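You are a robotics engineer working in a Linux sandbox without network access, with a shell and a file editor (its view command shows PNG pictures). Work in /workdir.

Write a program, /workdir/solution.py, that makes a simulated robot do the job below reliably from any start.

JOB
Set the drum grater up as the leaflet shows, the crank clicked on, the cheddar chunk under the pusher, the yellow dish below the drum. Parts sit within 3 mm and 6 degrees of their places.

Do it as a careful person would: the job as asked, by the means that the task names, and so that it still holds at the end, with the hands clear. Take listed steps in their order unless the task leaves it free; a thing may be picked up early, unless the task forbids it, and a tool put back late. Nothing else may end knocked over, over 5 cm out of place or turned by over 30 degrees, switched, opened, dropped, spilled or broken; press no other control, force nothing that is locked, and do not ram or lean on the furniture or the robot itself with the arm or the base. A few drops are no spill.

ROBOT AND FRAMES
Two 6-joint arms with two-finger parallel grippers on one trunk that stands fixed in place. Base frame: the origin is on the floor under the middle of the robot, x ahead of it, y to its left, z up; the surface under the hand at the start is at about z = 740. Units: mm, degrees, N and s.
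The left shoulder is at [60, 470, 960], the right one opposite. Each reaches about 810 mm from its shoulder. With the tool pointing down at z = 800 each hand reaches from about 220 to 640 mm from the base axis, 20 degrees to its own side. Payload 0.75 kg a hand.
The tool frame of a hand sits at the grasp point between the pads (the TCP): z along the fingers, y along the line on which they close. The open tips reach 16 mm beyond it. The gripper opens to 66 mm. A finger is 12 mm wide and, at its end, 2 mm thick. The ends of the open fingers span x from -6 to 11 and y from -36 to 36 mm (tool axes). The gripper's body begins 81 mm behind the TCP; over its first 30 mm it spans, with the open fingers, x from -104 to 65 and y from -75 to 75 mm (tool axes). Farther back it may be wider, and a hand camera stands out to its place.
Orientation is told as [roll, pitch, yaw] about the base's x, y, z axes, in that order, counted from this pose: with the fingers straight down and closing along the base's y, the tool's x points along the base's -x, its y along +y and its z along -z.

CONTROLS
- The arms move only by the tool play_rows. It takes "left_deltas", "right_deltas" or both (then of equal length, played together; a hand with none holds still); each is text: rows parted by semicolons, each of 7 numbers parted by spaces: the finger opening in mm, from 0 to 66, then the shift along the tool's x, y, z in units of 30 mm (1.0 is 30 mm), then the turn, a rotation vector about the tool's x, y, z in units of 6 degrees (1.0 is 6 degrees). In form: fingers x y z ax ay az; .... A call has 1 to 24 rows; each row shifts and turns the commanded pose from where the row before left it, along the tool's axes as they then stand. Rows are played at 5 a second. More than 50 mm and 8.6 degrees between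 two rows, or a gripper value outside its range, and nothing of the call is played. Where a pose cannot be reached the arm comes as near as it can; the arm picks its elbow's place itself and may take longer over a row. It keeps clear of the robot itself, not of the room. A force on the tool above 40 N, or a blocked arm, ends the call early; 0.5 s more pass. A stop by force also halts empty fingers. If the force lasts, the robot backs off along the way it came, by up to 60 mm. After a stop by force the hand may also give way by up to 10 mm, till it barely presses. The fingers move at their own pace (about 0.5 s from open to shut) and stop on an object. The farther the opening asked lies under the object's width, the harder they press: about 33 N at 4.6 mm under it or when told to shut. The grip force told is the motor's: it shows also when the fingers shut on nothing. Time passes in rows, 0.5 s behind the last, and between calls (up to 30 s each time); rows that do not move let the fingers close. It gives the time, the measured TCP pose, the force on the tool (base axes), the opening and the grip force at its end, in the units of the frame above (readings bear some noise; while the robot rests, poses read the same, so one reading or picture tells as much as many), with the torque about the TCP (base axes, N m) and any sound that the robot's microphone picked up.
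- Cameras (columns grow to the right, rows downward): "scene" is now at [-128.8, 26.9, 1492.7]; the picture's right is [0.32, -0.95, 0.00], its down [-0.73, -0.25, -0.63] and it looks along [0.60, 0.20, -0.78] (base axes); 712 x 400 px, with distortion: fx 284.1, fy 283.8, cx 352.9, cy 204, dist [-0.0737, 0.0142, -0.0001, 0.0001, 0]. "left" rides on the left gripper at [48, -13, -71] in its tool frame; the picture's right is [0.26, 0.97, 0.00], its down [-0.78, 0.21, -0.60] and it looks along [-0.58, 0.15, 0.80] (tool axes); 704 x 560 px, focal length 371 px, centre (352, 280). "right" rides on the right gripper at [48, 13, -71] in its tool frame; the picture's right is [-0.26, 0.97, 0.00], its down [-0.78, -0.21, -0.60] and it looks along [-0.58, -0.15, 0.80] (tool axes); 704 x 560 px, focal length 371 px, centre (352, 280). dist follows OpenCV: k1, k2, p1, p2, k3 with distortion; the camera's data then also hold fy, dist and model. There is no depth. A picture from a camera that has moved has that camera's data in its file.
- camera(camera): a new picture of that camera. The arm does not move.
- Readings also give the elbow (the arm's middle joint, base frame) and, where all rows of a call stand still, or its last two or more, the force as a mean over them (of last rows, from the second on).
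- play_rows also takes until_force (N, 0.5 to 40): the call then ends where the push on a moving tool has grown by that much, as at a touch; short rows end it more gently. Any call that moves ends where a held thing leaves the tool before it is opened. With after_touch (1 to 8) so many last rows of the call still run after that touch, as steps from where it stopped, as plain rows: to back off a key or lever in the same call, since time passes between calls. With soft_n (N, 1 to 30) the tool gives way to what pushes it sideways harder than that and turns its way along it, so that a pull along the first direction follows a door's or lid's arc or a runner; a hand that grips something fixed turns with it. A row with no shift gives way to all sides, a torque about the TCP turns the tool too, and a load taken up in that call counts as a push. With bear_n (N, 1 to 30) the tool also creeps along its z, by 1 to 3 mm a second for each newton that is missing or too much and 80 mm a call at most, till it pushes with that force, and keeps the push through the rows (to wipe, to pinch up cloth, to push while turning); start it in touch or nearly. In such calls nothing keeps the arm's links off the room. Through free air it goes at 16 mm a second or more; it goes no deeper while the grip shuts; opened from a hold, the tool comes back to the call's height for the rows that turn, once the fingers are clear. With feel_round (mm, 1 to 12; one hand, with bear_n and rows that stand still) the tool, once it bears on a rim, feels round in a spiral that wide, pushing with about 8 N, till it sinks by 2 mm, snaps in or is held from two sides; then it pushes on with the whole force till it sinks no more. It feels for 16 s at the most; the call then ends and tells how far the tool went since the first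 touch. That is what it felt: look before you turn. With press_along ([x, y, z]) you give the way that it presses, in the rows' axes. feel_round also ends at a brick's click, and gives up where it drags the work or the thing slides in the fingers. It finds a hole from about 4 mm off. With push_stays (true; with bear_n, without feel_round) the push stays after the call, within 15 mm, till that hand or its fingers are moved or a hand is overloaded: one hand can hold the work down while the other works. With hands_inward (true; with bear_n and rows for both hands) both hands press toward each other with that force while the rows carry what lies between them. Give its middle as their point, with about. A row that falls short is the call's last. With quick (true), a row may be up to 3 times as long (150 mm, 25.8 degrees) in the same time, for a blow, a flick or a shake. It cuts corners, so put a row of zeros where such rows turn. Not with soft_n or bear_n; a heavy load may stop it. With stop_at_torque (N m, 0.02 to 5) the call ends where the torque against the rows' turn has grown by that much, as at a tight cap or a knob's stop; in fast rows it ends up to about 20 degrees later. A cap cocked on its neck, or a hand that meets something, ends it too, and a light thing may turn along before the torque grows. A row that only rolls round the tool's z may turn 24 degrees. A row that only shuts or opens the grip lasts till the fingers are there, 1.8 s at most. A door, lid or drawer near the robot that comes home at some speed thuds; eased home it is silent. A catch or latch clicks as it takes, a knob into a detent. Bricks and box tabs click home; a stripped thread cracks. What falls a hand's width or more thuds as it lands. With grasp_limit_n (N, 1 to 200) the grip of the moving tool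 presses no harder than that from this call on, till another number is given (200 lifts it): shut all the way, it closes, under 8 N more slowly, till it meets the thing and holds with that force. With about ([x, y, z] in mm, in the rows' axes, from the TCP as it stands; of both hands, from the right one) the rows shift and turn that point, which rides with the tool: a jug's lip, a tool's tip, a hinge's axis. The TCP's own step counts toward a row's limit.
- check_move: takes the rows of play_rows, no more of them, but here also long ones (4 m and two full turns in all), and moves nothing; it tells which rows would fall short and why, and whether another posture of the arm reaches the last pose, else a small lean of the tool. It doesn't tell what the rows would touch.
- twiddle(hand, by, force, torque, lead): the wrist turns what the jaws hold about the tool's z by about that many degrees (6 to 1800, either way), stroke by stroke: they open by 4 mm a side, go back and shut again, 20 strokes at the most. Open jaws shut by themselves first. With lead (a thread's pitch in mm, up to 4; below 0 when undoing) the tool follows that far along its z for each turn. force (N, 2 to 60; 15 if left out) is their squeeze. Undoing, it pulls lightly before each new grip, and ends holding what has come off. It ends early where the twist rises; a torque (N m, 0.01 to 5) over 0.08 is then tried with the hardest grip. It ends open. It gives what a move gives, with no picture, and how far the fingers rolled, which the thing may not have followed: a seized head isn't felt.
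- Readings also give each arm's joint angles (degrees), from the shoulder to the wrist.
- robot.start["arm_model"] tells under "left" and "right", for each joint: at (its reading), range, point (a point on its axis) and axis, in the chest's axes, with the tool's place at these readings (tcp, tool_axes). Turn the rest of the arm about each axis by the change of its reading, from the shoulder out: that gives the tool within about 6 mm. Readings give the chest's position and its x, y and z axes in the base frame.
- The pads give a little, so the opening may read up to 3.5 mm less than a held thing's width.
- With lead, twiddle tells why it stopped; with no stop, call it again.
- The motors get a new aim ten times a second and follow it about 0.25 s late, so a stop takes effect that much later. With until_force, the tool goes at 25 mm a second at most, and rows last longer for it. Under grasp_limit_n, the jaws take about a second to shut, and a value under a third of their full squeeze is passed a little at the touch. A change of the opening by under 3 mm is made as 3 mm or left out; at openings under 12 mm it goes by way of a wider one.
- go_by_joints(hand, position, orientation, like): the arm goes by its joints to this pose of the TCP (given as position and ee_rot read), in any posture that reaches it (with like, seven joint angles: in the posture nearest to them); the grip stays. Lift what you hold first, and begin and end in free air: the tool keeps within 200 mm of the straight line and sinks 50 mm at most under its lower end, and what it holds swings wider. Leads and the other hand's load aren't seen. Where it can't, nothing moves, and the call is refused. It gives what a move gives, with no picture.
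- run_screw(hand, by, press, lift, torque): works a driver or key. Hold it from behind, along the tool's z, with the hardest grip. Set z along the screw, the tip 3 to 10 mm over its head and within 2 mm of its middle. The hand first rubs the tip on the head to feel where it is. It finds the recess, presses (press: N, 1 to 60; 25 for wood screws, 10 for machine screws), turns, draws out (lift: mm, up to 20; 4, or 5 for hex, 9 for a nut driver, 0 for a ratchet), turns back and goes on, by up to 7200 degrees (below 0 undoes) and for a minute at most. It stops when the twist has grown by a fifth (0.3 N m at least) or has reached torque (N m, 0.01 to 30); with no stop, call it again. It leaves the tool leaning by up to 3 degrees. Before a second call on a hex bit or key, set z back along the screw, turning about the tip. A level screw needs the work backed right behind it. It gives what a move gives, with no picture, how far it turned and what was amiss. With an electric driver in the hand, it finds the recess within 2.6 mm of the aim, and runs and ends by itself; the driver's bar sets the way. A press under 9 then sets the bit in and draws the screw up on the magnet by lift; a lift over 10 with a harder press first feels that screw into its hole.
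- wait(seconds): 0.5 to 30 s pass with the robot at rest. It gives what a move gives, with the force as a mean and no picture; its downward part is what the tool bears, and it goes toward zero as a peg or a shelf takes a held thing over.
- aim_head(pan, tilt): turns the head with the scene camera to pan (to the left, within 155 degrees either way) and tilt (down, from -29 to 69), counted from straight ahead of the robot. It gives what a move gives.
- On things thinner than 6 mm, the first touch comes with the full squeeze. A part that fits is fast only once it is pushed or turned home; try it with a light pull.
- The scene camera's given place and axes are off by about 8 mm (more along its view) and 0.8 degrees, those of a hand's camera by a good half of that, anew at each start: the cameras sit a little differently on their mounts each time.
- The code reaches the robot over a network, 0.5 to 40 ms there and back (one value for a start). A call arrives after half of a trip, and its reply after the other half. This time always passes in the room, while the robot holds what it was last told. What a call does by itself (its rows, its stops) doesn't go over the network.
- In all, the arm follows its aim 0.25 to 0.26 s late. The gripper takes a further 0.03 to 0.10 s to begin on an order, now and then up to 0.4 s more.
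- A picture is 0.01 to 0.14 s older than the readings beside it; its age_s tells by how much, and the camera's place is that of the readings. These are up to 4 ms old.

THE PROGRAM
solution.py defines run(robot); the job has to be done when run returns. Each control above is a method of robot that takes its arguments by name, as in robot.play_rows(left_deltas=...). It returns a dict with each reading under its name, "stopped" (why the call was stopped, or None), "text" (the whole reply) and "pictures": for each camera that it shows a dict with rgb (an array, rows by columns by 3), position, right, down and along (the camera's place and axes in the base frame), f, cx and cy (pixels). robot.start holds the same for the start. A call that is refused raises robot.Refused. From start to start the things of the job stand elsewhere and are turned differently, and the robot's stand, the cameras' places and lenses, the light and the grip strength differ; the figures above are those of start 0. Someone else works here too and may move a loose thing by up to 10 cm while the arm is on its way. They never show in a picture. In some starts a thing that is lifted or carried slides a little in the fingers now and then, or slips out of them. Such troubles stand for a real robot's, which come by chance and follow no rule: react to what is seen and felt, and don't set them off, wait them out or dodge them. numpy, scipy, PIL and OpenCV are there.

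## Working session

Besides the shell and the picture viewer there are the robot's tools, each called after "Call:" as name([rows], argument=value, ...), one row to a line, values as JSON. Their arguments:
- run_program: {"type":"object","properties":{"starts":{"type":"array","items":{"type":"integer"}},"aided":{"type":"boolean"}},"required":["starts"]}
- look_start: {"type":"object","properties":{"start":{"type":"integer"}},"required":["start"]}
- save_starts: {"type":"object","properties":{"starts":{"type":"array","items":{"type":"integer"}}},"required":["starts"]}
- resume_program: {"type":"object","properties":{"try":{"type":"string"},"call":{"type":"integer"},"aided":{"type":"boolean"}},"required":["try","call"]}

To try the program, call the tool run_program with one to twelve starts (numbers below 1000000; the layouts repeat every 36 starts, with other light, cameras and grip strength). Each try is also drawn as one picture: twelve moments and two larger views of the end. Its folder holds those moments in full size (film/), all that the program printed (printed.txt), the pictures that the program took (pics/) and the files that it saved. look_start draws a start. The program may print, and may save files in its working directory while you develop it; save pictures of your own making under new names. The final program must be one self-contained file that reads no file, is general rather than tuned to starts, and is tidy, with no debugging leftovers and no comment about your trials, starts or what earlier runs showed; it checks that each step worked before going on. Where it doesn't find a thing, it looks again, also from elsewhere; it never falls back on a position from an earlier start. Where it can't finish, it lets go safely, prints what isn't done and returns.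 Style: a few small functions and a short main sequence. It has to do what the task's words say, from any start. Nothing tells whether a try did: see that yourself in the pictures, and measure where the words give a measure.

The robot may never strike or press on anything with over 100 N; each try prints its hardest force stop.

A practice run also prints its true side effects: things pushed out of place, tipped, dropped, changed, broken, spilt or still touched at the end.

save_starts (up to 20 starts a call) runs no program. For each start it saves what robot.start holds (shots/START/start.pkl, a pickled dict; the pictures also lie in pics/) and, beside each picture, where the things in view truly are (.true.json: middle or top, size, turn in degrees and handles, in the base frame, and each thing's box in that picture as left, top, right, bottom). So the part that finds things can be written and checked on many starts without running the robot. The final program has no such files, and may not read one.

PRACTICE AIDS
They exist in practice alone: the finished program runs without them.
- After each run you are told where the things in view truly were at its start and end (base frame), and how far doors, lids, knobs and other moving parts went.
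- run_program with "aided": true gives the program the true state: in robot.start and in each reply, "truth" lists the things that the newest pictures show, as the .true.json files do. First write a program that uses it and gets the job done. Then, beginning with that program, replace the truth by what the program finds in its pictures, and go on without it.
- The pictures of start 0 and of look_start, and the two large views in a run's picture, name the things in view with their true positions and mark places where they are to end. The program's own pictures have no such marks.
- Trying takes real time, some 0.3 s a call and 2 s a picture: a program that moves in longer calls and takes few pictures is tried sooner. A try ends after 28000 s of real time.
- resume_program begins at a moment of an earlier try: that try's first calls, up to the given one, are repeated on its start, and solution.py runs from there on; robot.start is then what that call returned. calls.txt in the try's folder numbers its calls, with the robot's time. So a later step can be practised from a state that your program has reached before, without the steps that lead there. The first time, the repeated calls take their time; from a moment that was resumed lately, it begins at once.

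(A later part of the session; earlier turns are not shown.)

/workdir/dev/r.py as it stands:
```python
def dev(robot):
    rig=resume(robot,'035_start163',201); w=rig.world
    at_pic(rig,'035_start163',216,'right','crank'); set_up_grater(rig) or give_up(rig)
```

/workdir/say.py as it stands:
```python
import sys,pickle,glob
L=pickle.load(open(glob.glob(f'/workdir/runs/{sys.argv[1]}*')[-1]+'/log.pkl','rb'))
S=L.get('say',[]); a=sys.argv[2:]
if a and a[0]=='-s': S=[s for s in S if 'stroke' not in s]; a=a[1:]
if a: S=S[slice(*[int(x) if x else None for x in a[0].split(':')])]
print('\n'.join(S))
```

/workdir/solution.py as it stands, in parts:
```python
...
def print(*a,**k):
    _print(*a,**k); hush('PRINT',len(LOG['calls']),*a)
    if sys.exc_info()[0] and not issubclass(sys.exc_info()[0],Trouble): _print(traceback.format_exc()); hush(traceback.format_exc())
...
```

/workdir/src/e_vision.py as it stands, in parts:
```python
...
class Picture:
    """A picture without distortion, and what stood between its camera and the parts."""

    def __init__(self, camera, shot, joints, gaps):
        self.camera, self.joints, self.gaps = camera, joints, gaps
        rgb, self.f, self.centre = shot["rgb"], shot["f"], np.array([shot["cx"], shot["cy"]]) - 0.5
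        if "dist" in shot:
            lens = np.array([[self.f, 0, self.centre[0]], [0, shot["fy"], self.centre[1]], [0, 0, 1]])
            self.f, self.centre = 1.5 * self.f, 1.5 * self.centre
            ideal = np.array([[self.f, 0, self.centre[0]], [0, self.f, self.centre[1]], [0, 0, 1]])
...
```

```bash
cd /workdir; sed -n 300,475p runs/038_start169/calls.txt | sed 's/ s play_rows/p/; s/ s camera/c/' | tr '\n' '|'; echo; python3 say.py 041_start169 | grep -v ^parts | cut -c1-130 | sed -n '/== crank/,/== chute/p'
```

```text
300 673.1p|301 675.4p|302 680.8p|303 681.5p|304 684.5p|305 684.5c|306 692.8p|307 694.4p|308 699.1p|309 699.1c|310 701.2p|311 701.2c|312 702.8p|313 704.2p|314 705.5p|315 707.0p|316 708.7p|317 711.0p|318 712.1p|319 714.5p|320 719.0p|321 724.4p|322 724.4c|323 732.1p|324 737.3p|325 737.3c|326 739.3p|327 739.4c|328 740.9p|329 742.2p|330 744.2p|331 746.3p|332 746.3c|333 751.9p|334 753.6p|335 753.6c|336 755.3p|337 760.7p|338 760.7c|339 760.9c|340 762.8p|341 764.1p|342 766.0p|343 767.9p|344 773.0p|345 775.0p|346 780.1p|347 780.1c|348 785.6p|349 788.1p|350 788.2c|351 788.3c|352 790.1p|353 791.4p|354 792.7p|355 794.1p|356 796.0p|357 797.9p|358 800.0p|359 805.1p|360 807.0p|361 812.2p|362 817.3p|363 817.3c|364 820.4p|365 821.7p|366 824.2p|367 824.2c|368 830.1p|369 835.2p|370 835.2c|371 835.5c|372 838.3p|373 839.6p|374 840.9p|375 842.9p|376 844.8p|377 846.7p|378 851.8p|379 853.7p|380 858.9p|381 858.9c|382 859.8p|383 862.1p|384 862.1c|385 862.5c|386 866.5p|387 866.5c|388 872.4p|389 875.1p|390 875.1c|391 877.7p|392 877.7c|393 883.3p|394 888.7p|395 891.0p|396 892.1 s aim_head|397 892.1c|398 896.0p|399 896.0c|400 900.9p|401 900.9c|402 906.4p|403 911.7p|404 915.8p|405 915.8c|406 921.2p|407 924.9p|408 928.9p|409 928.9c|410 934.4p|411 935.3p|412 935.3c|413 940.8p|414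 946.1p|415 950.4p|416 950.4c|417 956.0p|418 958.3p|419 979.8p|420 980.5p|421 980.5c|422 982.6p|423 982.6c|424 984.4p|425 985.9p|426 987.2p|427 988.5p|428 994.8p|429 996.1p|430 998.4p|431 1003.8p|432 1004.7p|433 1005.8 s aim_head|434 1005.8c|435 1009.6p|436 1009.6c|437 1014.5p|438 1014.5c|439 1020.0p|440 1025.3p|441 1029.4p|442 1029.4c|443 1034.8p|444 1038.5p|445 1042.5p|446 1042.5c|447 1048.0p|448 1048.9p|449 1048.9c|450 1054.4p|451 1059.7p|452 1064.0p|453 1064.0c|454 1069.6p|455 1072.1p|456 1093.3p|457 1093.3c|458 1095.4p|459 1095.4c|460 1097.2p|461 1098.5p|462 1099.6p|463 1101.7p|464 1101.7c|465 1105.0p|466 1105.1c|467 1107.1p|468 1108.8p|469 1109.7p|470 1112.0p|471 1112.0c|472 1119.0p|473 1120.0 s aim_head|474 1120.0c|475 1123.9p|
[314 t=718] == crank
plan cheddar right 0 tilt 30 30 w 38 sk 0 at -0.0 -6.1 37.6 to [520. -30. 894.]
 [325] hold cheddar True 37.7 q0.96 -0.5 0.2 -0.1 -0.2 -0.5 0.3
 [329] hold cheddar True 37.7 q0.83 0.1 0.2 -0.2 -0.3 -0.6 0.2
[329 t=756] == fetched cheddar
 [337] lined -1.2 0.3 26.3 -1.7 0.1 -0.4 sd 0.4 0.5 0.3 0.6 0.5 0.4
  [342] stroke 17.0 F0: 1.1 -0.8 16.3 -0.4 -0.0 -0.2 | -5.8 -8.4 -3.2
  [343] stroke 11.3 F0: 1.2 -0.3 9.9 -0.1 0.1 -0.3 | 2.6 4.1 -0.8
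  [344] stroke 4.9 F0: 1.5 0.2 1.7 -0.3 -0.2 -0.3 | 3.0 4.5 -0.7
  [345] stroke -1.0 F0: 1.1 0.4 -1.3 0.0 0.0 -0.4 | 0.9 0.8 -1.5
 [346] hold cheddar True 37.7 q0.80 -0.6 -0.0 0.4 0.1 -2.1 0.2
 [350] seated cheddar 0.4 1.8 -0.9 2.8 0.0 -0.1
[350 t=794] == cheddar
plan chute left 1 tilt 59 59 w 40.9 sk 0 at 2.0 -0.0 50.6 to [520. -31. 900.]
 [365] hold chute True 39.8 q0.86 -1.0 -0.1 0.0 -0.3 -0.6 0.1
 [367] hold chute True 39.8 q0.78 -1.0 -0.1 -0.3 -0.4 -1.0 0.2
[367 t=831] == fetched chute
 [371] lined -1.1 3.2 41.9 0.5 -0.5 0.0 sd 0.4 0.4 0.3 0.3 0.4 0.4
  [375] stroke 33.8 F0: -1.2 1.1 31.8 0.2 -0.1 0.0 | -2.0 0.7 -1.4
  [376] stroke 26.8 F0: -1.2 1.4 24.2 0.2 -0.3 -0.1 | -7.3 5.3 -3.5
  [377] stroke 19.2 F0: -0.8 1.1 14.9 0.3 -0.4 -0.1 | 1.4 -1.3 -1.0
  [378] stroke 9.9 F0: 0.2 -2.8 12.1 0.1 0.2 0.2 | 0.9 0.2 0.5
  [379] stroke 7.1 F2.5: -1.0 -0.8 11.9 0.1 0.5 0.4 | 8.7 -6.2 4.9
  [380] stroke 6.9 F5: -2.4 1.5 11.4 0.1 0.4 0.1 | 1.2 -1.8 3.2
 [381] hold chute True 39.8 q0.84 -1.1 -0.1 -0.4 -0.4 -0.4 0.0
 [382] DRAWN OUT chute
  [389] stroke 32.6 F0: -1.4 1.3 32.1 0.1 -0.4 -0.2 | -5.8 4.9 -2.6
  [390] stroke 27.1 F0: -1.8 0.6 27.1 -0.2 -0.1 -0.1 | 9.2 -7.1 0.4
  [391] stroke 22.1 F0: -1.2 0.7 20.1 0.1 -0.3 0.0 | 6.9 -4.8 -1.7
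  [392] stroke 15.1 F0: -0.6 1.7 13.9 -0.0 -0.4 -0.3 | 0.7 -0.9 -3.0
  [393] stroke 8.9 F0: -0.8 0.4 12.0 -0.4 -0.1 -0.1 | -4.5 2.4 -1.3
  [394] stroke 7.0 F2.5: 1.2 1.1 2.8 0.0 -0.6 0.1 | 1.3 -0.7 -0.9
  [395] stroke -1.0 F0: -0.8 0.7 0.3 -0.1 0.1 0.1 | 4.5 -2.9 -1.3
 [396] hold chute True 39.8 q0.91 -1.2 -0.0 -0.3 -0.4 -0.5 -0.0
 [400] seated chute 0.1 -0.2 -0.0 -0.0 0.0 0.2
[400 t=890] == chute
```

```bash
cd /workdir && cat > dev/peek.py <<'EOF'
def run(robot):
    s=robot.start; print({k:s[k] for k in ('t','left_position','left_finger_gap','right_position','right_ee_rot','right_finger_gap','stopped') if k in s})
    for c in ('right','left'):
        r=robot.camera(camera=c); print([(t['name'],t['centre'],t.get('yaw'),t.get('tilt'),t.get('size')) for t in r.get('truth') or [] if 'housing' in t['name'] or 'chedd' in t['name']])
EOF
cp dev/peek.py solution.py
```

```text
(no output)
```

Call:
resume_program(try="038_start169", call=346, aided=true)

```text
start 169: the program ran to its end; ended at 780 s after 2 calls; force stops 0; side effects: gr cheddar is still touched; picture: runs/042_start169/film.png
truly, at the start (base frame, mm): grater base middle [508.0, 3.0, 760.0], turned -86.0 degrees; grater column middle [291.0, -154.0, 777.0], turned 67.0 degrees; grater housing middle [518.0, 204.0, 790.0], turned -10.0 degrees; shredding drum middle [302.0, -81.0, 795.0], turned 159.0 degrees; cheddar chunk middle [286.0, 51.0, 761.0], turned -7.0 degrees; feed chute middle [387.0, 38.0, 770.0], turned 46.0 degrees; food pusher middle [341.0, -220.0, 773.0], turned 96.0 degrees; yellow dish middle [387.0, 228.0, 761.0], turned 92.0 degrees; grater crank middle [437.0, -195.0, 752.0], turned 92.0 degrees
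truly, at the end (base frame, mm): grater base middle [508.0, 3.0, 760.0], turned -86.0 degrees; grater housing middle [511.0, -33.0, 861.0], turned -86.0 degrees; shredding drum middle [511.0, -34.0, 865.0], turned 126.0 degrees; cheddar chunk middle [511.0, -29.0, 921.0], turned -87.0 degrees; feed chute middle [387.0, 38.0, 770.0], turned 46.0 degrees; food pusher middle [341.0, -220.0, 773.0], turned 96.0 degrees; yellow dish middle [387.0, 228.0, 761.0], turned 92.0 degrees; grater crank middle [516.0, -98.0, 834.0], turned -62.0 degrees; leaflet middle [698.0, 100.0, 873.0], turned -94.0 degrees; cinnamon tin middle [435.0, 370.0, 748.0], turned 0.0 degrees
truly, parts that move: yellow mailer right inner wall turns from 90 (shut) to 0 (open) degrees: 0 at the start, 0 to 0 on the way, 0 at the end; yellow mailer right wall top turns from 90 (shut) to 0 (open) degrees: 0 at the start, 0 to 0 on the way, 0 at the end; yellow mailer right outer wall turns from 90 (shut) to 0 (open) degrees: -0 at the start, -0 to -0 on the way, -0 at the end; yellow mailer right back ear turns from 90 (shut) to 0 (open) degrees: 0 at the start, 0 to 0 on the way, 0 at the end; yellow mailer right front ear turns from 90 (shut) to 0 (open) degrees: -0 at the start, -0 to -0 on the way, -0 at the end; yellow mailer right lid wing turns from 90 (shut) to 0 (open) degrees: 0 at the start, 0 to 0 on the way, 0 at the end; yellow mailer front wall turns from 90 (shut) to 0 (open) degrees: 0 at the start, 0 to 0 on the way, 0 at the end
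{'t': 780.1, 'left_position': [526.1, -21.4, 947.1], 'left_finger_gap': 29.7, 'right_position': [427.0, -33.5, 957.3], 'right_ee_rot': [-66.1, -21.4, 90.0], 'right_finger_gap': 65.8, 'stopped': None}
[('grater housing', [511.0, -33.0, 861.0], -86.0, 2, [80.0, 67.0, 101.0]), ('cheddar chunk', [511.0, -29.0, 921.0], -87.0, 57, [38.0, 30.0, 42.0])]
[('grater housing', [511.0, -33.0, 861.0], -86.0, 2, [80.0, 67.0, 101.0]), ('cheddar chunk', [511.0, -29.0, 921.0], -87.0, 57, [38.0, 30.0, 42.0])]
```

Call:
resume_program(try="038_start169", call=380, aided=true)

```text
start 169: the program ran to its end; ended at 859 s after 2 calls; force stops 0; side effects: gr cheddar is still touched; picture: runs/043_start169/film.png
truly, at the start (base frame, mm): grater base middle [508.0, 3.0, 760.0], turned -86.0 degrees; grater column middle [291.0, -154.0, 777.0], turned 67.0 degrees; grater housing middle [518.0, 204.0, 790.0], turned -10.0 degrees; shredding drum middle [302.0, -81.0, 795.0], turned 159.0 degrees; cheddar chunk middle [286.0, 51.0, 761.0], turned -7.0 degrees; feed chute middle [387.0, 38.0, 770.0], turned 46.0 degrees; food pusher middle [341.0, -220.0, 773.0], turned 96.0 degrees; yellow dish middle [387.0, 228.0, 761.0], turned 92.0 degrees; grater crank middle [437.0, -195.0, 752.0], turned 92.0 degrees
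truly, at the end (base frame, mm): grater base middle [508.0, 3.0, 760.0], turned -86.0 degrees; grater column middle [511.0, -37.0, 794.0], turned -86.0 degrees; grater housing middle [511.0, -41.0, 862.0], turned -86.0 degrees; shredding drum middle [512.0, -41.0, 866.0], turned -108.0 degrees; cheddar chunk middle [511.0, -42.0, 921.0], turned 94.0 degrees; feed chute middle [387.0, 38.0, 770.0], turned 46.0 degrees; food pusher middle [341.0, -220.0, 773.0], turned 96.0 degrees; yellow dish middle [387.0, 228.0, 761.0], turned 92.0 degrees; grater crank middle [516.0, -103.0, 828.0], turned 76.0 degrees; leaflet middle [698.0, 100.0, 873.0], turned -94.0 degrees; cinnamon tin middle [435.0, 370.0, 748.0], turned 0.0 degrees
{'t': 858.9, 'left_position': [531.7, -16.3, 947.6], 'left_finger_gap': 29.7, 'right_position': [484.4, -71.5, 977.8], 'right_ee_rot': [27.0, 21.6, -83.0], 'right_finger_gap': 65.8, 'stopped': None}
[('grater housing', [511.0, -41.0, 862.0], -86.0, 4, [80.0, 67.0, 101.0]), ('cheddar chunk', [511.0, -42.0, 921.0], 94.0, 114, [38.0, 30.0, 42.0])]
[('grater housing', [511.0, -41.0, 862.0], -86.0, 4, [80.0, 67.0, 101.0]), ('cheddar chunk', [511.0, -42.0, 921.0], 94.0, 114, [38.0, 30.0, 42.0])]
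```

Call:
resume_program(try="038_start169", call=383, aided=true)

```text
start 169: the program ran to its end; ended at 862 s after 2 calls; force stops 0; side effects: none; picture: runs/044_start169/film.png
truly, at the start (base frame, mm): grater base middle [508.0, 3.0, 760.0], turned -86.0 degrees; grater column middle [291.0, -154.0, 777.0], turned 67.0 degrees; grater housing middle [518.0, 204.0, 790.0], turned -10.0 degrees; shredding drum middle [302.0, -81.0, 795.0], turned 159.0 degrees; cheddar chunk middle [286.0, 51.0, 761.0], turned -7.0 degrees; feed chute middle [387.0, 38.0, 770.0], turned 46.0 degrees; food pusher middle [341.0, -220.0, 773.0], turned 96.0 degrees; yellow dish middle [387.0, 228.0, 761.0], turned 92.0 degrees; grater crank middle [437.0, -195.0, 752.0], turned 92.0 degrees
truly, at the end (base frame, mm): grater base middle [508.0, 3.0, 760.0], turned -86.0 degrees; grater column middle [511.0, -37.0, 793.0], turned -86.0 degrees; grater housing middle [512.0, -37.0, 861.0], turned -86.0 degrees; shredding drum middle [512.0, -37.0, 865.0], turned -174.0 degrees; cheddar chunk middle [511.0, -35.0, 920.0], turned 94.0 degrees; feed chute middle [387.0, 38.0, 770.0], turned 46.0 degrees; food pusher middle [341.0, -220.0, 773.0], turned 96.0 degrees; yellow dish middle [387.0, 228.0, 761.0], turned 92.0 degrees; grater crank middle [517.0, -101.0, 831.0], turned 6.0 degrees; leaflet middle [698.0, 100.0, 873.0], turned -94.0 degrees; cinnamon tin middle [435.0, 370.0, 748.0], turned 0.0 degrees
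{'t': 862.1, 'left_position': [529.5, 38.3, 939.4], 'left_finger_gap': 45.8, 'right_position': [484.3, -71.4, 977.9], 'right_ee_rot': [27.0, 21.6, -83.0], 'right_finger_gap': 65.8, 'stopped': None}
[('grater housing', [512.0, -37.0, 861.0], -86.0, 0, [80.0, 67.0, 101.0]), ('cheddar chunk', [511.0, -35.0, 920.0], 94.0, 120, [38.0, 30.0, 42.0])]
[('grater housing', [512.0, -37.0, 861.0], -86.0, 0, [80.0, 67.0, 101.0]), ('cheddar chunk', [511.0, -35.0, 920.0], 94.0, 120, [38.0, 30.0, 42.0])]
```

```bash
cd /workdir; ls runs/042_start169/pics runs/043_start169/pics runs/044_start169/pics | head -30; python3 - <<'EOF'
import cv2,glob,numpy as np
ims=[]
for r in ('042','043','044'):
    F=sorted(f for f in glob.glob(f'runs/{r}_start169/pics/*.png') if not f.split('/')[-1].startswith('000'))
    print(F)
    ims.append(np.vstack([cv2.resize(cv2.imread(f),None,fx=.75,fy=.75) for f in F[-2:]]))
cv2.imwrite('v/a.png',np.hstack(ims))
EOF
```

```text
runs/042_start169/pics:
391_right.json
391_right.png
392_left.json
392_left.png

runs/043_start169/pics:
428_right.json
428_right.png
429_left.json
429_left.png

runs/044_start169/pics:
432_right.json
432_right.png
433_left.json
433_left.png
['runs/042_start169/pics/391_right.png', 'runs/042_start169/pics/392_left.png']
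['runs/043_start169/pics/428_right.png', 'runs/043_start169/pics/429_left.png']
['runs/044_start169/pics/432_right.png', 'runs/044_start169/pics/433_left.png']
```

View /workdir/v/a.png

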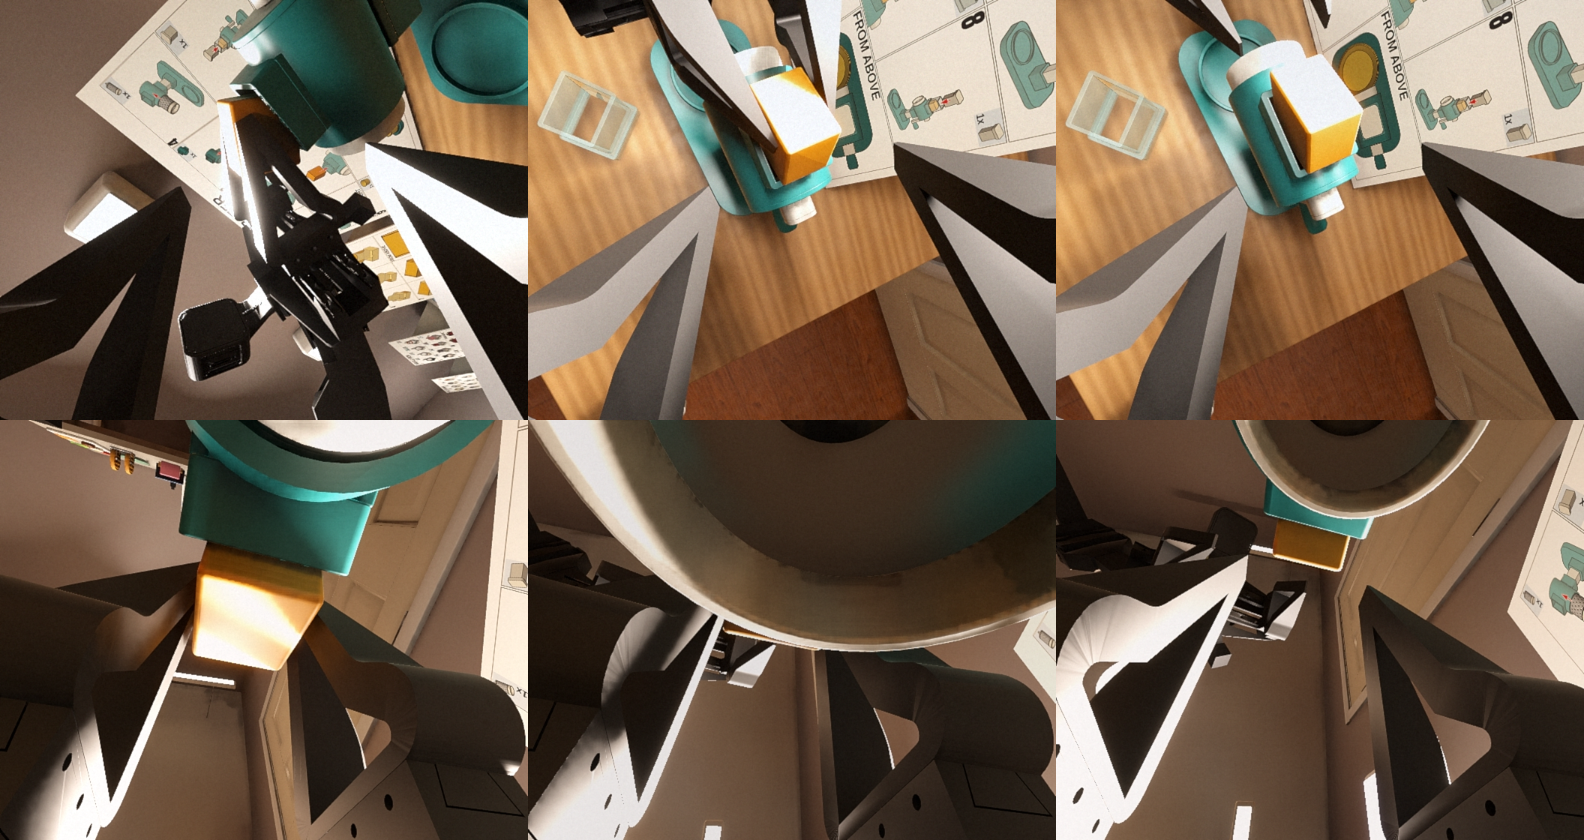

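```bash
cd /workdir && ls && wc -l src/*.py && cat build.sh res.sh && ls runs 2>/dev/null | tail -20
```

```text
D.pkl
OB.pkl
W.pkl
__pycache__
ba.py
build.sh
d0.txt
d1.txt
dev
devarm.py
devlib.py
devmesh.py
devmodels.py
drops.py
dry.py
drydbg.py
ed.py
fing.py
fitdev.py
fr.py
kin.py
lib.py
lint.py
mkworlds.py
old
ov.py
par.json
pics
press.py
press2.py
pt.py
q.py
res.sh
rt.py
runs
say.py
shots
show.py
solution.py
src
start0
stops.py
stuck_plan_transfer.pkl
sv.py
sv2.py
t.py
t2.py
tab.py
up.py
v
   155 src/a_geometry.py
    98 src/b_shapes.py
   162 src/c_parts.py
    93 src/d_belief.py
   154 src/e_vision.py
   243 src/f_world.py
   308 src/g_finding.py
   298 src/h_plan.py
   109 src/i_rig.py
    43 src/j_survey.py
   298 src/k_skills.py
   150 src/l_site.py
   176 src/m_steps.py
    43 src/z_main.py
  2330 total
#!/bin/bash
cd /workdir
if [ -z "$1" ]; then cat src/[a-z]_*.py > solution.py; else cat src/[a-z]_*.py dev/common.py dev/exp.py dev/$1.py > solution.py; fi
python3 -m py_compile solution.py && wc -l solution.py
#!/bin/bash
# res.sh RUN N [code]
cd /workdir
echo "def dev(robot):
    rig=resume(robot,'$1',$2); w=rig.world
    ${3:-carry_on(rig)}" > dev/r.py; ./build.sh r
035_start144
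035_start145
035_start146
035_start156
035_start162
035_start163
036_start163
037_start163
038_start165
038_start166
038_start167
038_start168
038_start169
038_start170
039_start165
040_start165
041_start169
042_start169
043_start169
044_start169
```

```bash
cd /workdir && cat src/k_*.py
```

```text
# --------------------------------------------------------------------------------------------------------------- skills

GRIP = {"cheddar": 4}
SEEN = 0.45


def look(rig, camera, *first):
    """Takes a picture and fits all parts to it; gives the quality of each fit."""
    picture = rig.picture(camera)
    return {name: rig.world.track(name, picture) for name in dict.fromkeys([*first, *rig.world.parts])}


def watch(rig, side, points, *names, unlike=(), sweep=()):
    """Looks at some points with a free hand, from other sides too, till it has made out the named parts."""
    unlike, missing = list(unlike), set(names)
    rig.arms[side].opening = OPEN
    for _ in range(3):
        rig.travel(side, viewpoint(rig.world, side, points, 150, unlike, sweep))
        fits = look(rig, side, *names)
        missing -= {name for name in names if (fits[name] or 0) >= SEEN}
        if not missing:
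            return
        for name in missing.intersection(rig.world.undone):
            rig.world.doubt(name, 6)
        unlike.append(rig.world.sight(side, points))
    raise Trouble(f"cannot make out the {' and the '.join(missing)}")


def inspect(rig, name, points, unlike):
    """Looks closely at the points that tell a part's look-alike poses apart, till one of these leads clearly."""
    world, pictures, unlike = rig.world, [], list(unlike)
    body = name if name in world.loose else "housing"
    side = "left" if 4 * points[:, 1].mean() > 3 * world.points(body, 100)[:, 1].mean() else "right"
    park(rig, other(side))
    for _ in range(3):
        watch(rig, side, points, body, unlike=unlike)
        pictures.append(rig.newest)
        if world.read_turn(name, pictures) > 15:
            break
        unlike.append(world.sight(side, points))
    for picture in world.replay(pictures):
        world.track(name, picture)


def pinch(rig, name, side, grasp, force=None):
    """Comes at a part and shuts the fingers on it."""
    world = rig.world
    rig.arms[side].opening, rig.last_pinch = grasp.opening, [(name, grasp.pose)]
    rig.travel(side, world.joints_for(side, world.pose(name) @ grasp.pose @ shift(z=-STANDOFF)))
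    if name in world.loose:
        world.set_down(name, within=4)
    for distance in (22, 8):
        quality = look(rig, side, name)[name]
        if quality is not None and quality < SEEN - 0.05:
            raise Trouble(f"the {name} is not where it was")
        rig.grasps[side] = grasp
        rig.slide(side, world.pose(name) @ grasp.pose @ shift(z=-distance))
    rig.settle(side, world.pose(name) @ grasp.pose, 1.5, 3)
    rig.grip(side, 0, grasp_limit_n=force or GRIP.get(name, 200))
    if not -6 < world.gaps[side] - grasp.width < 3 + 0.5 * abs(grasp.skew):
        raise Trouble(f"the fingers missed the {name}")


def withdraw(rig, side):
    rig.grip(side, rig.grasps.pop(side).opening)
    rig.slide(side, rig.world.pose(side) @ shift(z=-STANDOFF))


def refit_held(world, name, picture):
    """The quality of a held part's best fit near where it was, and a copy of the world with it there."""
    fits = []
    for slide in (1, 4, 8, 8):
        trial = deepcopy(world)
        trial.doubt(name, slide)
        quality = trial.track(name, picture)
        if quality is None and not fits:
            return 1, trial
        if not fits or (quality or 0) > fits[-1][0] + 0.08:
            fits.append((quality, trial))
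        if fits[-1][0] > 0.82:
            break
    return fits[-1]


def search_held(world, name, picture):
    """The same for a part that may have swung far round between the pads."""
    pads, fits = world.pose(world.frames[name].parent) @ PADS, []
    local = world.pose("room", name) @ pads
    for twist in RANDOM.normal(0, [5, 0, 5, 10, 25, 10], (150, 6)):
        trial = deepcopy(world)
        trial.move(name, local @ se3(twist) @ inv(local))
        trial.loosen(name, [4, 1, 4, 6, 8, 6], pads)
        fits.append((trial.track(name, picture) or 0, trial))
    return max(fits, key=lambda fit: fit[0])


def check_hold(rig, side, may_swing=False):
    """Finds out how a part now sits in the fingers; gives whether that is still much as before."""
    world, name = rig.world, rig.world.held_by(side)
    if world.gaps[side] < rig.grasps[side].width / 3:
        world.forget(name)
        raise Trouble(f"the {name} slipped out")
    before, picture = world.pose(side, name) @ PADS, rig.picture(side)
    quality, best = refit_held(world, name, picture)
    if quality < SEEN and may_swing and (found := search_held(world, name, picture))[0] > 0.75:
        quality, best = found
    if quality < SEEN:
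        raise Trouble(f"cannot see how the {name} sits in the fingers")
    world.adopt(best)
    return max(apart(world.pose(side, name) @ PADS, before)) < 5


def pick(rig, name, side, grasp):
    """Takes a part up; gives whether it sits in the fingers as planned."""
    world, lift = rig.world, rig.world.way_out(name)
    park(rig, other(side))
    rig.clicked = False
    pinch(rig, name, side, grasp)
    world.take(name, side, grasp)
    rig.slide(side, shift(*lift) @ world.pose(side))
    return check_hold(rig, side, may_swing=True) and not grasp.skew


def carry(rig, side, pose):
    """Brings the held part to a pose; gives whether it has stayed put in the fingers."""
    if other(side) not in rig.grasps:
        park(rig, other(side))
    rig.travel(side, rig.world.joints_for(side, rig.world.tool_for(side, pose)))
    return check_hold(rig, side, may_swing=True)


def put_down(rig, side, pose):
    world, name = rig.world, rig.world.held_by(side)
    if not carry(rig, side, shift(*UP) @ pose):
        raise Trouble(f"the {name} slid in the fingers")
    rig.slide(side, world.tool_for(side, shift(z=7) @ pose))
    rig.slide(side, world.tool_for(side, shift(z=-1) @ pose), 3, free=False)
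    world.set_down(name)
    withdraw(rig, side)
    look(rig, side, name)


def lay_down(rig, side):
    """For a hold that allows no better: lowers the part, fingers down, onto a free place and lets it go."""
    world, name, spots = rig.world, rig.world.held_by(side), TOP[::5]
    depth = max(placed(world.pose(name, side), SHAPES[name].corners)[:, 2].max(), 19)
    room = np.minimum(Obstacles(world, [name]).distance(spots + UP / 2), world.margins[::5]).clip(0, 120)
    tools = shift(*spots.T) @ turn(z=np.arange(0, 360, 45))[:, None] @ shift(z=depth) @ turn(y=180)
    costs = strain(world.joints_for(side, tools)) + norm(spots - MIDDLE, axis=1) / 110 - room / 12
    tool = tools.reshape(-1, 4, 4)[costs.argmin()]
    rig.travel(side, world.joints_for(side, shift(*UP) @ tool))
    rig.slide(side, tool, 3, free=False)
    world.set_down(name)
    withdraw(rig, side)


def set_aside(rig, name, ghosts):
    """Puts a part, held or not, where it is out of the way and easy to take."""
    move = plan_aside(rig.world, name, ghosts, rig.held(name))
    if not rig.held(name) and not pick(rig, name, move.side, move.grasp):
        move = plan_aside(rig.world, name, ghosts, rig.held(name))
    put_down(rig, move.side, move.pose)


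def fetch(rig, name, sides=SIDES):
    """Brings a part before its seat with one of these hands, taking it anew on the table as often as needed."""
    world, seat = rig.world, SEATS[name]
    poses = seat_poses(name, seat)
    for _ in range(8):
        host, held = world.pose(seat.host), rig.held(name)
        off = apart((host @ poses)[:, None], stack_on(world.pose("base"))[name] @ SYMMETRIES[name])[1].min(1)
        costs = np.minimum(off / 5, 2) + np.array([[0 if side in sides else np.inf] for side in SIDES])
        move = plan_transfer(world, name, host @ poses, host[:3, :3] @ seat.entry, costs, held)
        if not held and not pick(rig, name, move.side, move.grasp):
            continue
        if move.index >= len(poses):
            put_down(rig, move.side, move.pose)
        elif carry(rig, move.side, world.pose(seat.host) @ shift(*seat.entry) @ poses[move.index]):
            return Fitting(rig, name, move.side, replace(seat, pose=poses[move.index]))
    raise Trouble(f"cannot get a good hold of the {name}")


@dataclass
class Fitting:
    """A part in a hand, on its way into its seat; as its backing, the other hand may hold the host against it."""
    rig: Rig
    name: str
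    side: str
    seat: Seat
    backing: "Fitting" = None

    def detour(self, gap):
        """The cheddar leans on the round drum, so the chute first goes over its top, then takes that to the middle."""
        world = self.rig.world
        if self.name != "chute" or not world.sits("cheddar"):
            return 0
        top = (world.pose("cheddar", "housing") @ shift(z=42))[:3, 3]
        return np.multiply.outer(np.interp(gap, [13.5, 17], [0, 1]), top * [1, 1, 0])

    def tool(self, gap, aside=0):
        """Where the tool is when the part is that far out of its seat."""
        world, seat = self.rig.world, self.seat
        offsets = np.multiply.outer(gap, seat.out) + aside + self.detour(gap)
        return world.tool_for(self.side, world.pose(seat.host) @ shift(*offsets.T) @ seat.pose)

    def gap(self):
        return (self.rig.world.pose(self.name, self.seat.host) - self.seat.pose)[:3, 3] @ self.seat.out

    def mouth(self):
        """Points on the part and on its host where the two are nearest."""
        ours, theirs = (self.rig.world.points(name, 1500) for name in (self.name, self.seat.host))
        distances = cdist(ours, theirs)
        return np.r_[ours[np.argsort(distances.min(1))[:60]], theirs[np.argsort(distances.min(0))[:60]]]

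    def line_up(self):
        """Holds the part just short of its seat and looks at both with both hands."""
        rig, names = self.rig, (self.seat.host, self.name)
        rig.slide(self.side, self.tool(self.seat.depth + 9))
        points, home = self.mouth(), self.tool(0)
        watch(rig, other(self.side), points, *names, unlike=[rig.world.sight(self.side, points)],
              sweep=[home, home @ shift(z=-STANDOFF)])
        look(rig, self.side, *names)

    def row(self, q, push, aside=0, relax=False):
        """The row to a posture in which the hand pushes the part's leading end toward its seat, and aside."""
        world, seat = self.rig.world, self.seat
        force = world.pose(seat.host)[:3, :3] @ (aside - np.multiply(push, seat.out))
        tip = world.pose(self.name, self.side) @ shift(z=110 * (self.name == "drum"))
        return self.rig.arms[self.side].row(q, relax, torques(q, force, tip[:3, 3]))

    def brace(self, pushes):
        return [self.row(self.rig.arms[self.side].goal, push, relax=True) for push in pushes]

    def stroke(self, end, force):
        """Moves the part in to this gap; with a force, it also presses on and feels round in a spiral."""
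        spread = np.r_[np.zeros(4), np.linspace(0.2, 1, 16 if force else 0), np.zeros(3)]
        rows = np.arange(len(spread))
        phase, pushes = RANDOM.uniform(0, 7) + 1.1 * rows, force * np.interp(rows, [2, 6, 21, 22], [0, 1, 1, 0.4])
        spiral = np.c_[np.cos(phase), np.sin(phase), 0 * phase] @ self.seat.pose[:3, :3].T * spread[:, None]
        tools = self.tool(np.interp(rows, [-1, 3], [self.gap(), end]), 2.5 * spiral)
        path = self.rig.world.joints_for(self.side, tools)
        lines = {self.side: list(map(self.row, path, pushes, 0.25 * force * spiral, rows == rows[-1]))}
        if self.backing:
            lines[self.backing.side] = self.backing.brace(pushes * (rows < rows[-1]))
        self.rig.play(lines)

    def work_in(self):
        """Goes in stroke by stroke till the part is home or stuck; gives the gap that is left."""
        rig, depth, stalls = self.rig, self.seat.depth, 0
        rig.slide(self.side, self.tool(depth + 2.5), 2.5)
        rig.settle(self.side, self.tool(depth + 2.5), 1, 3)
        while (before := self.gap()) > (2 if stalls else 1) and stalls < 3 and not rig.clicked:
            self.stroke(max(before - 5, -1), (0, 2.5, 5)[stalls])
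            gained = before - self.gap()
            stalls = 0 if gained > 3 else stalls + (gained < 1.2 or not stalls)
        check_hold(rig, self.side)
        return self.gap()

    def draw_out(self):
        self.rig.slide(self.side, self.tool(self.seat.depth + 9), 3, free=False)
        self.rig.world.shake()

    def insert(self, within=2.5):
        """Works the part in; where it catches, draws it out and takes a new look."""
        rig, helper, twist = self.rig, other(self.side), 8
        for attempt in range(8):
            if attempt % 2 or (attempt and self.backing):
                for camera in (helper, self.side):
                    look(rig, camera, self.seat.host, self.name)
            elif attempt:
                self.line_up()
            if (gap := self.work_in()) < within or rig.clicked:
                return
            self.draw_out()
            if self.name == "crank" and gap < self.seat.depth - 2 and attempt:  # on the square shaft, but askew
                self.seat = replace(self.seat, pose=self.seat.pose @ turn(z=twist))
                twist = -twist - np.copysign(8, twist)
        raise Trouble(f"the {self.name} does not go in")

    def let_go(self):
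        self.rig.world.shake()
        self.rig.world.seat(self.name, self.seat if len(self.seat.spins) > 1 else SEATS[self.name])
        withdraw(self.rig, self.side)


def check_seat(rig, name, side):
    """Sees, with the other hand and with the one that has let it go, that a part sits in its seat."""
    world, host = rig.world, SEATS[name].host
    world.loosen(name, [0, 0, 4, 0, 0, 0])
    fits = [look(rig, camera, host, name)[name] or 0 for camera in (other(side), side)]
    if min(fits) < SEEN or not world.sits(name):
        world.doubt(name)
        watch(rig, side, world.points(name, 100), host, name, unlike=[world.pose(name)[:3, 2]] * 3)
    if not world.sits(name):
        raise Trouble(f"the {name} does not sit right")
    world.hold_to(name, host, world.nearest_seat(name).pose, 2 * np.array(SEATS[name].play))
```

```bash
cd /workdir && cat src/m_*.py src/z_*.py
```

```text
# ---------------------------------------------------------------------------------------------------------------- steps

HANGING = SEATS["drum"].pose @ SEATS["crank"].pose


def fit(rig, name):
    fitting = fetch(rig, name)
    fitting.line_up()
    fitting.insert(within=4.5 if name == "dish" else 2.5)
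    fitting.let_go()
    check_seat(rig, name, fitting.side)


def fit_housing(rig, name):
    """Makes sure which end of the housing is the open one, and sets it on the column."""
    housing = rig.world.pose(name)
    ends = placed(housing, grid([-41, 41], np.arange(-18, 19, 6), np.arange(37, 74, 6)))
    inspect(rig, name, ends, housing[:3, 1:3].T)
    fit(rig, name)


def read_shaft(rig):
    drum = rig.world.pose("drum")
    inspect(rig, "drum", placed(drum, grid([-5, 0, 5], [-5, 0, 5], [111])), drum[:3, :2].T)


def fit_drum(rig, name):
    """Sees how the square shaft stands, so that the crank can hang down, and slides the drum in."""
    read_shaft(rig)
    fit(rig, name)


def hold_drum(rig, busy):
    """Pinches the drum's rim with the hand that is not busy."""
    world, grasps = rig.world, grasps_of("drum")
    move = plan_guide(world, "drum", grasps[grasps.seats], world.pose("drum")[None, None], np.zeros(1), busy)
    seat = world.nearest_seat("drum")
    pinch(rig, "drum", move.side, move.grasp)
    world.take("drum", move.side, move.grasp)
    world.shake()
    world.hold_to("drum", "housing", seat.pose, [0.5, 0.5, 2, 0.5, 0.5, 5])
    look(rig, move.side, "drum")
    return Fitting(rig, "drum", move.side, seat)


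def press_together(rig, *fittings):
    """Presses the crank and the drum toward each other in ever firmer pushes, till the crank clicks."""
    for force in range(18, 46, 5):
        if rig.clicked:
            return
        ramp = np.linspace(0, force, 7)
        with suppress(Trouble):
            rig.play({fitting.side: fitting.brace(np.r_[ramp[1:], force, ramp[::-1], 0]) for fitting in fittings})
    if not rig.clicked:
        raise Trouble("the crank did not click")


def crank_angle(world):
    """How far the crank is from hanging straight down."""
    turned = inv(HANGING) @ world.pose("crank", "housing")
    return np.degrees(np.arctan2(turned[1, 0], turned[0, 0]))


def turn_drum(rig, angle):
    world, grasps = rig.world, grasps_of("drum")
    turns = turn(z=np.linspace(0, angle, 6))
    move = plan_guide(world, "drum", grasps[grasps.seats], (world.pose("drum") @ turns)[None], np.zeros(1))
    park(rig, other(move.side))
    pinch(rig, "drum", move.side, move.grasp, 12)
    drum = world.pose("drum")
    tools = drum @ turns @ inv(drum) @ world.pose(move.side)
    rig.follow(move.side, world.joints_for(move.side, tools))
    world.move("drum", turn(z=log6(inv(drum) @ world.pose(move.side) @ inv(tools[0]) @ drum)[5]))
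    world.shake()
    withdraw(rig, move.side)


def hang_crank(rig):
    """The crank swings down by its weight; where it has stopped short, a hand turns the drum the rest of the way."""
    for _ in range(4):
        hanging = rig.world.pose("housing") @ HANGING
        inspect(rig, "crank", placed(hanging, grid([0, 35, 70], [-15, 15], [10, 30])), hanging[:3, :2].T)
        if abs(crank_angle(rig.world)) < 3:
            return
        turn_drum(rig, -np.clip(crank_angle(rig.world), -25, 25))


def click_crank(rig, name):
    """Sets the crank on the drum's shaft and presses it home against the other hand."""
    read_shaft(rig)
    crank = fetch(rig, name, [shaft_side(rig.world.pose("base"))])
    crank.line_up()
    crank.backing = hold_drum(rig, crank.side)
    look(rig, crank.side, "housing", "drum", name)
    crank.insert(within=6)
    press_together(rig, crank, crank.backing)
    crank.let_go()
    crank.backing.let_go()
    hang_crank(rig)


def fit_chute(rig, name):
    """Sees how the cheddar leans, and sets the chute over it."""
    world = rig.world
    world.loosen("cheddar", SEATS["cheddar"].play)
    side = shaft_side(world.pose("base"))
    watch(rig, side, world.points("cheddar", 100), "housing", unlike=world.pose("housing")[:3, 1:3].T)
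    fit(rig, name)


STEPS = {"housing": fit_housing, "drum": fit_drum, "crank": click_crank, "chute": fit_chute}


def empty_hand(rig, side, proper):
    """Lets go of what a hand holds: in its seat if it is home, else on the table, in a proper rest or as it comes."""
    world, name = rig.world, rig.world.held_by(side)
    if name is None:
        return withdraw(rig, side)
    if name == "base":
        return release_base(rig, side)
    with suppress(Trouble):
        check_hold(rig, side)
    if world.held_by(side) is None:
        return withdraw(rig, side)
    fitting = Fitting(rig, name, side, world.nearest_seat(name))
    if apart(fitting.tool(fitting.gap()), world.pose(side))[0] < 10:
        if rig.clicked or (name != "crank" and fitting.gap() < 2.5):
            return fitting.let_go()
        if fitting.gap() < fitting.seat.depth + 9:
            fitting.draw_out()
    return set_aside(rig, name, stack_on(world.pose("base")).items()) if proper else lay_down(rig, side)


def empty_hands(rig):
    for side in sorted(rig.grasps, key=lambda side: rig.world.held_by(side) != "drum"):
        for proper in (True, True, True, False, False):
            with suppress(Trouble):
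                if side in rig.grasps:
                    empty_hand(rig, side, proper)
        if side in rig.grasps:
            raise Trouble(f"the {side} hand cannot let go")
        park(rig, side)


def clear_for(rig, name, moved):
    """Sets aside a part that may keep the hands from taking the named one or seating it; gives its name."""
    world, stack = rig.world, stack_on(rig.world.pose("base"))
    free = first_grasps(world, name, Obstacles(world, [name]), None)[1].min() < np.inf
    places = [MIDDLE, stack[name][:3, 3]] if free else [world.points(name, 50).mean(0)]
    return make_room(rig, stack.items(), neighbours(world, places, [name, *moved]) + [name] * (name in world.loose))


def finished(world):
    return not world.undone and abs(crank_angle(world)) < 4.5


def assemble(rig):
    """Takes the leaflet's steps that are left, in their order."""
    world, moved = rig.world, []
    if not world.undone:
        return hang_crank(rig)
    for _ in range(24):
        if not world.undone:
            return
        name = world.undone[0]
        try:
            STEPS.get(name, fit)(rig, name)
            moved = []
        except Stuck:
            if rig.grasps:
                raise
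            if not world.sits(name):
                moved.append(clear_for(rig, name, moved))
    raise Trouble("the steps do not come to an end")


# ----------------------------------------------------------------------------------------------------------------- main

MISHAPS = (Trouble, ValueError, LookupError)


def give_up(rig):
    """Lets go of whatever the hands hold, takes them clear and tells what is not done."""
    with suppress(*MISHAPS):
        empty_hands(rig)
    for side in SIDES:
        with suppress(*MISHAPS):
            park(rig, side)
    print("Not done:", ", ".join(rig.world.undone) or "the crank does not hang straight down")


def set_up_grater(rig):
    """Looks the table over and does what is left to do, till a look shows the job done; gives whether it did."""
    mishaps = Counter()
    for _ in range(24):
        try:
            empty_hands(rig)
            survey(rig)
            if finished(rig.world):
                return True
            if not rig.world.sits("column"):
                prepare(rig)
            assemble(rig)
        except MISHAPS as mishap:
            print(f"Looking again: {mishap}.")
            rig.world.failed_grasps += rig.last_pinch
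            rig.last_pinch = []
            mishaps[str(mishap), len(rig.world.undone)] += 1
            if max(mishaps.values()) > 5:
                break
    return False


def run(robot):
    rig = Rig(robot)
    for side in SIDES:
        rig.world.calibrate_mount(side, rig.picture(side, robot.start["pictures"][side]))
    if not set_up_grater(rig):
        give_up(rig)
```

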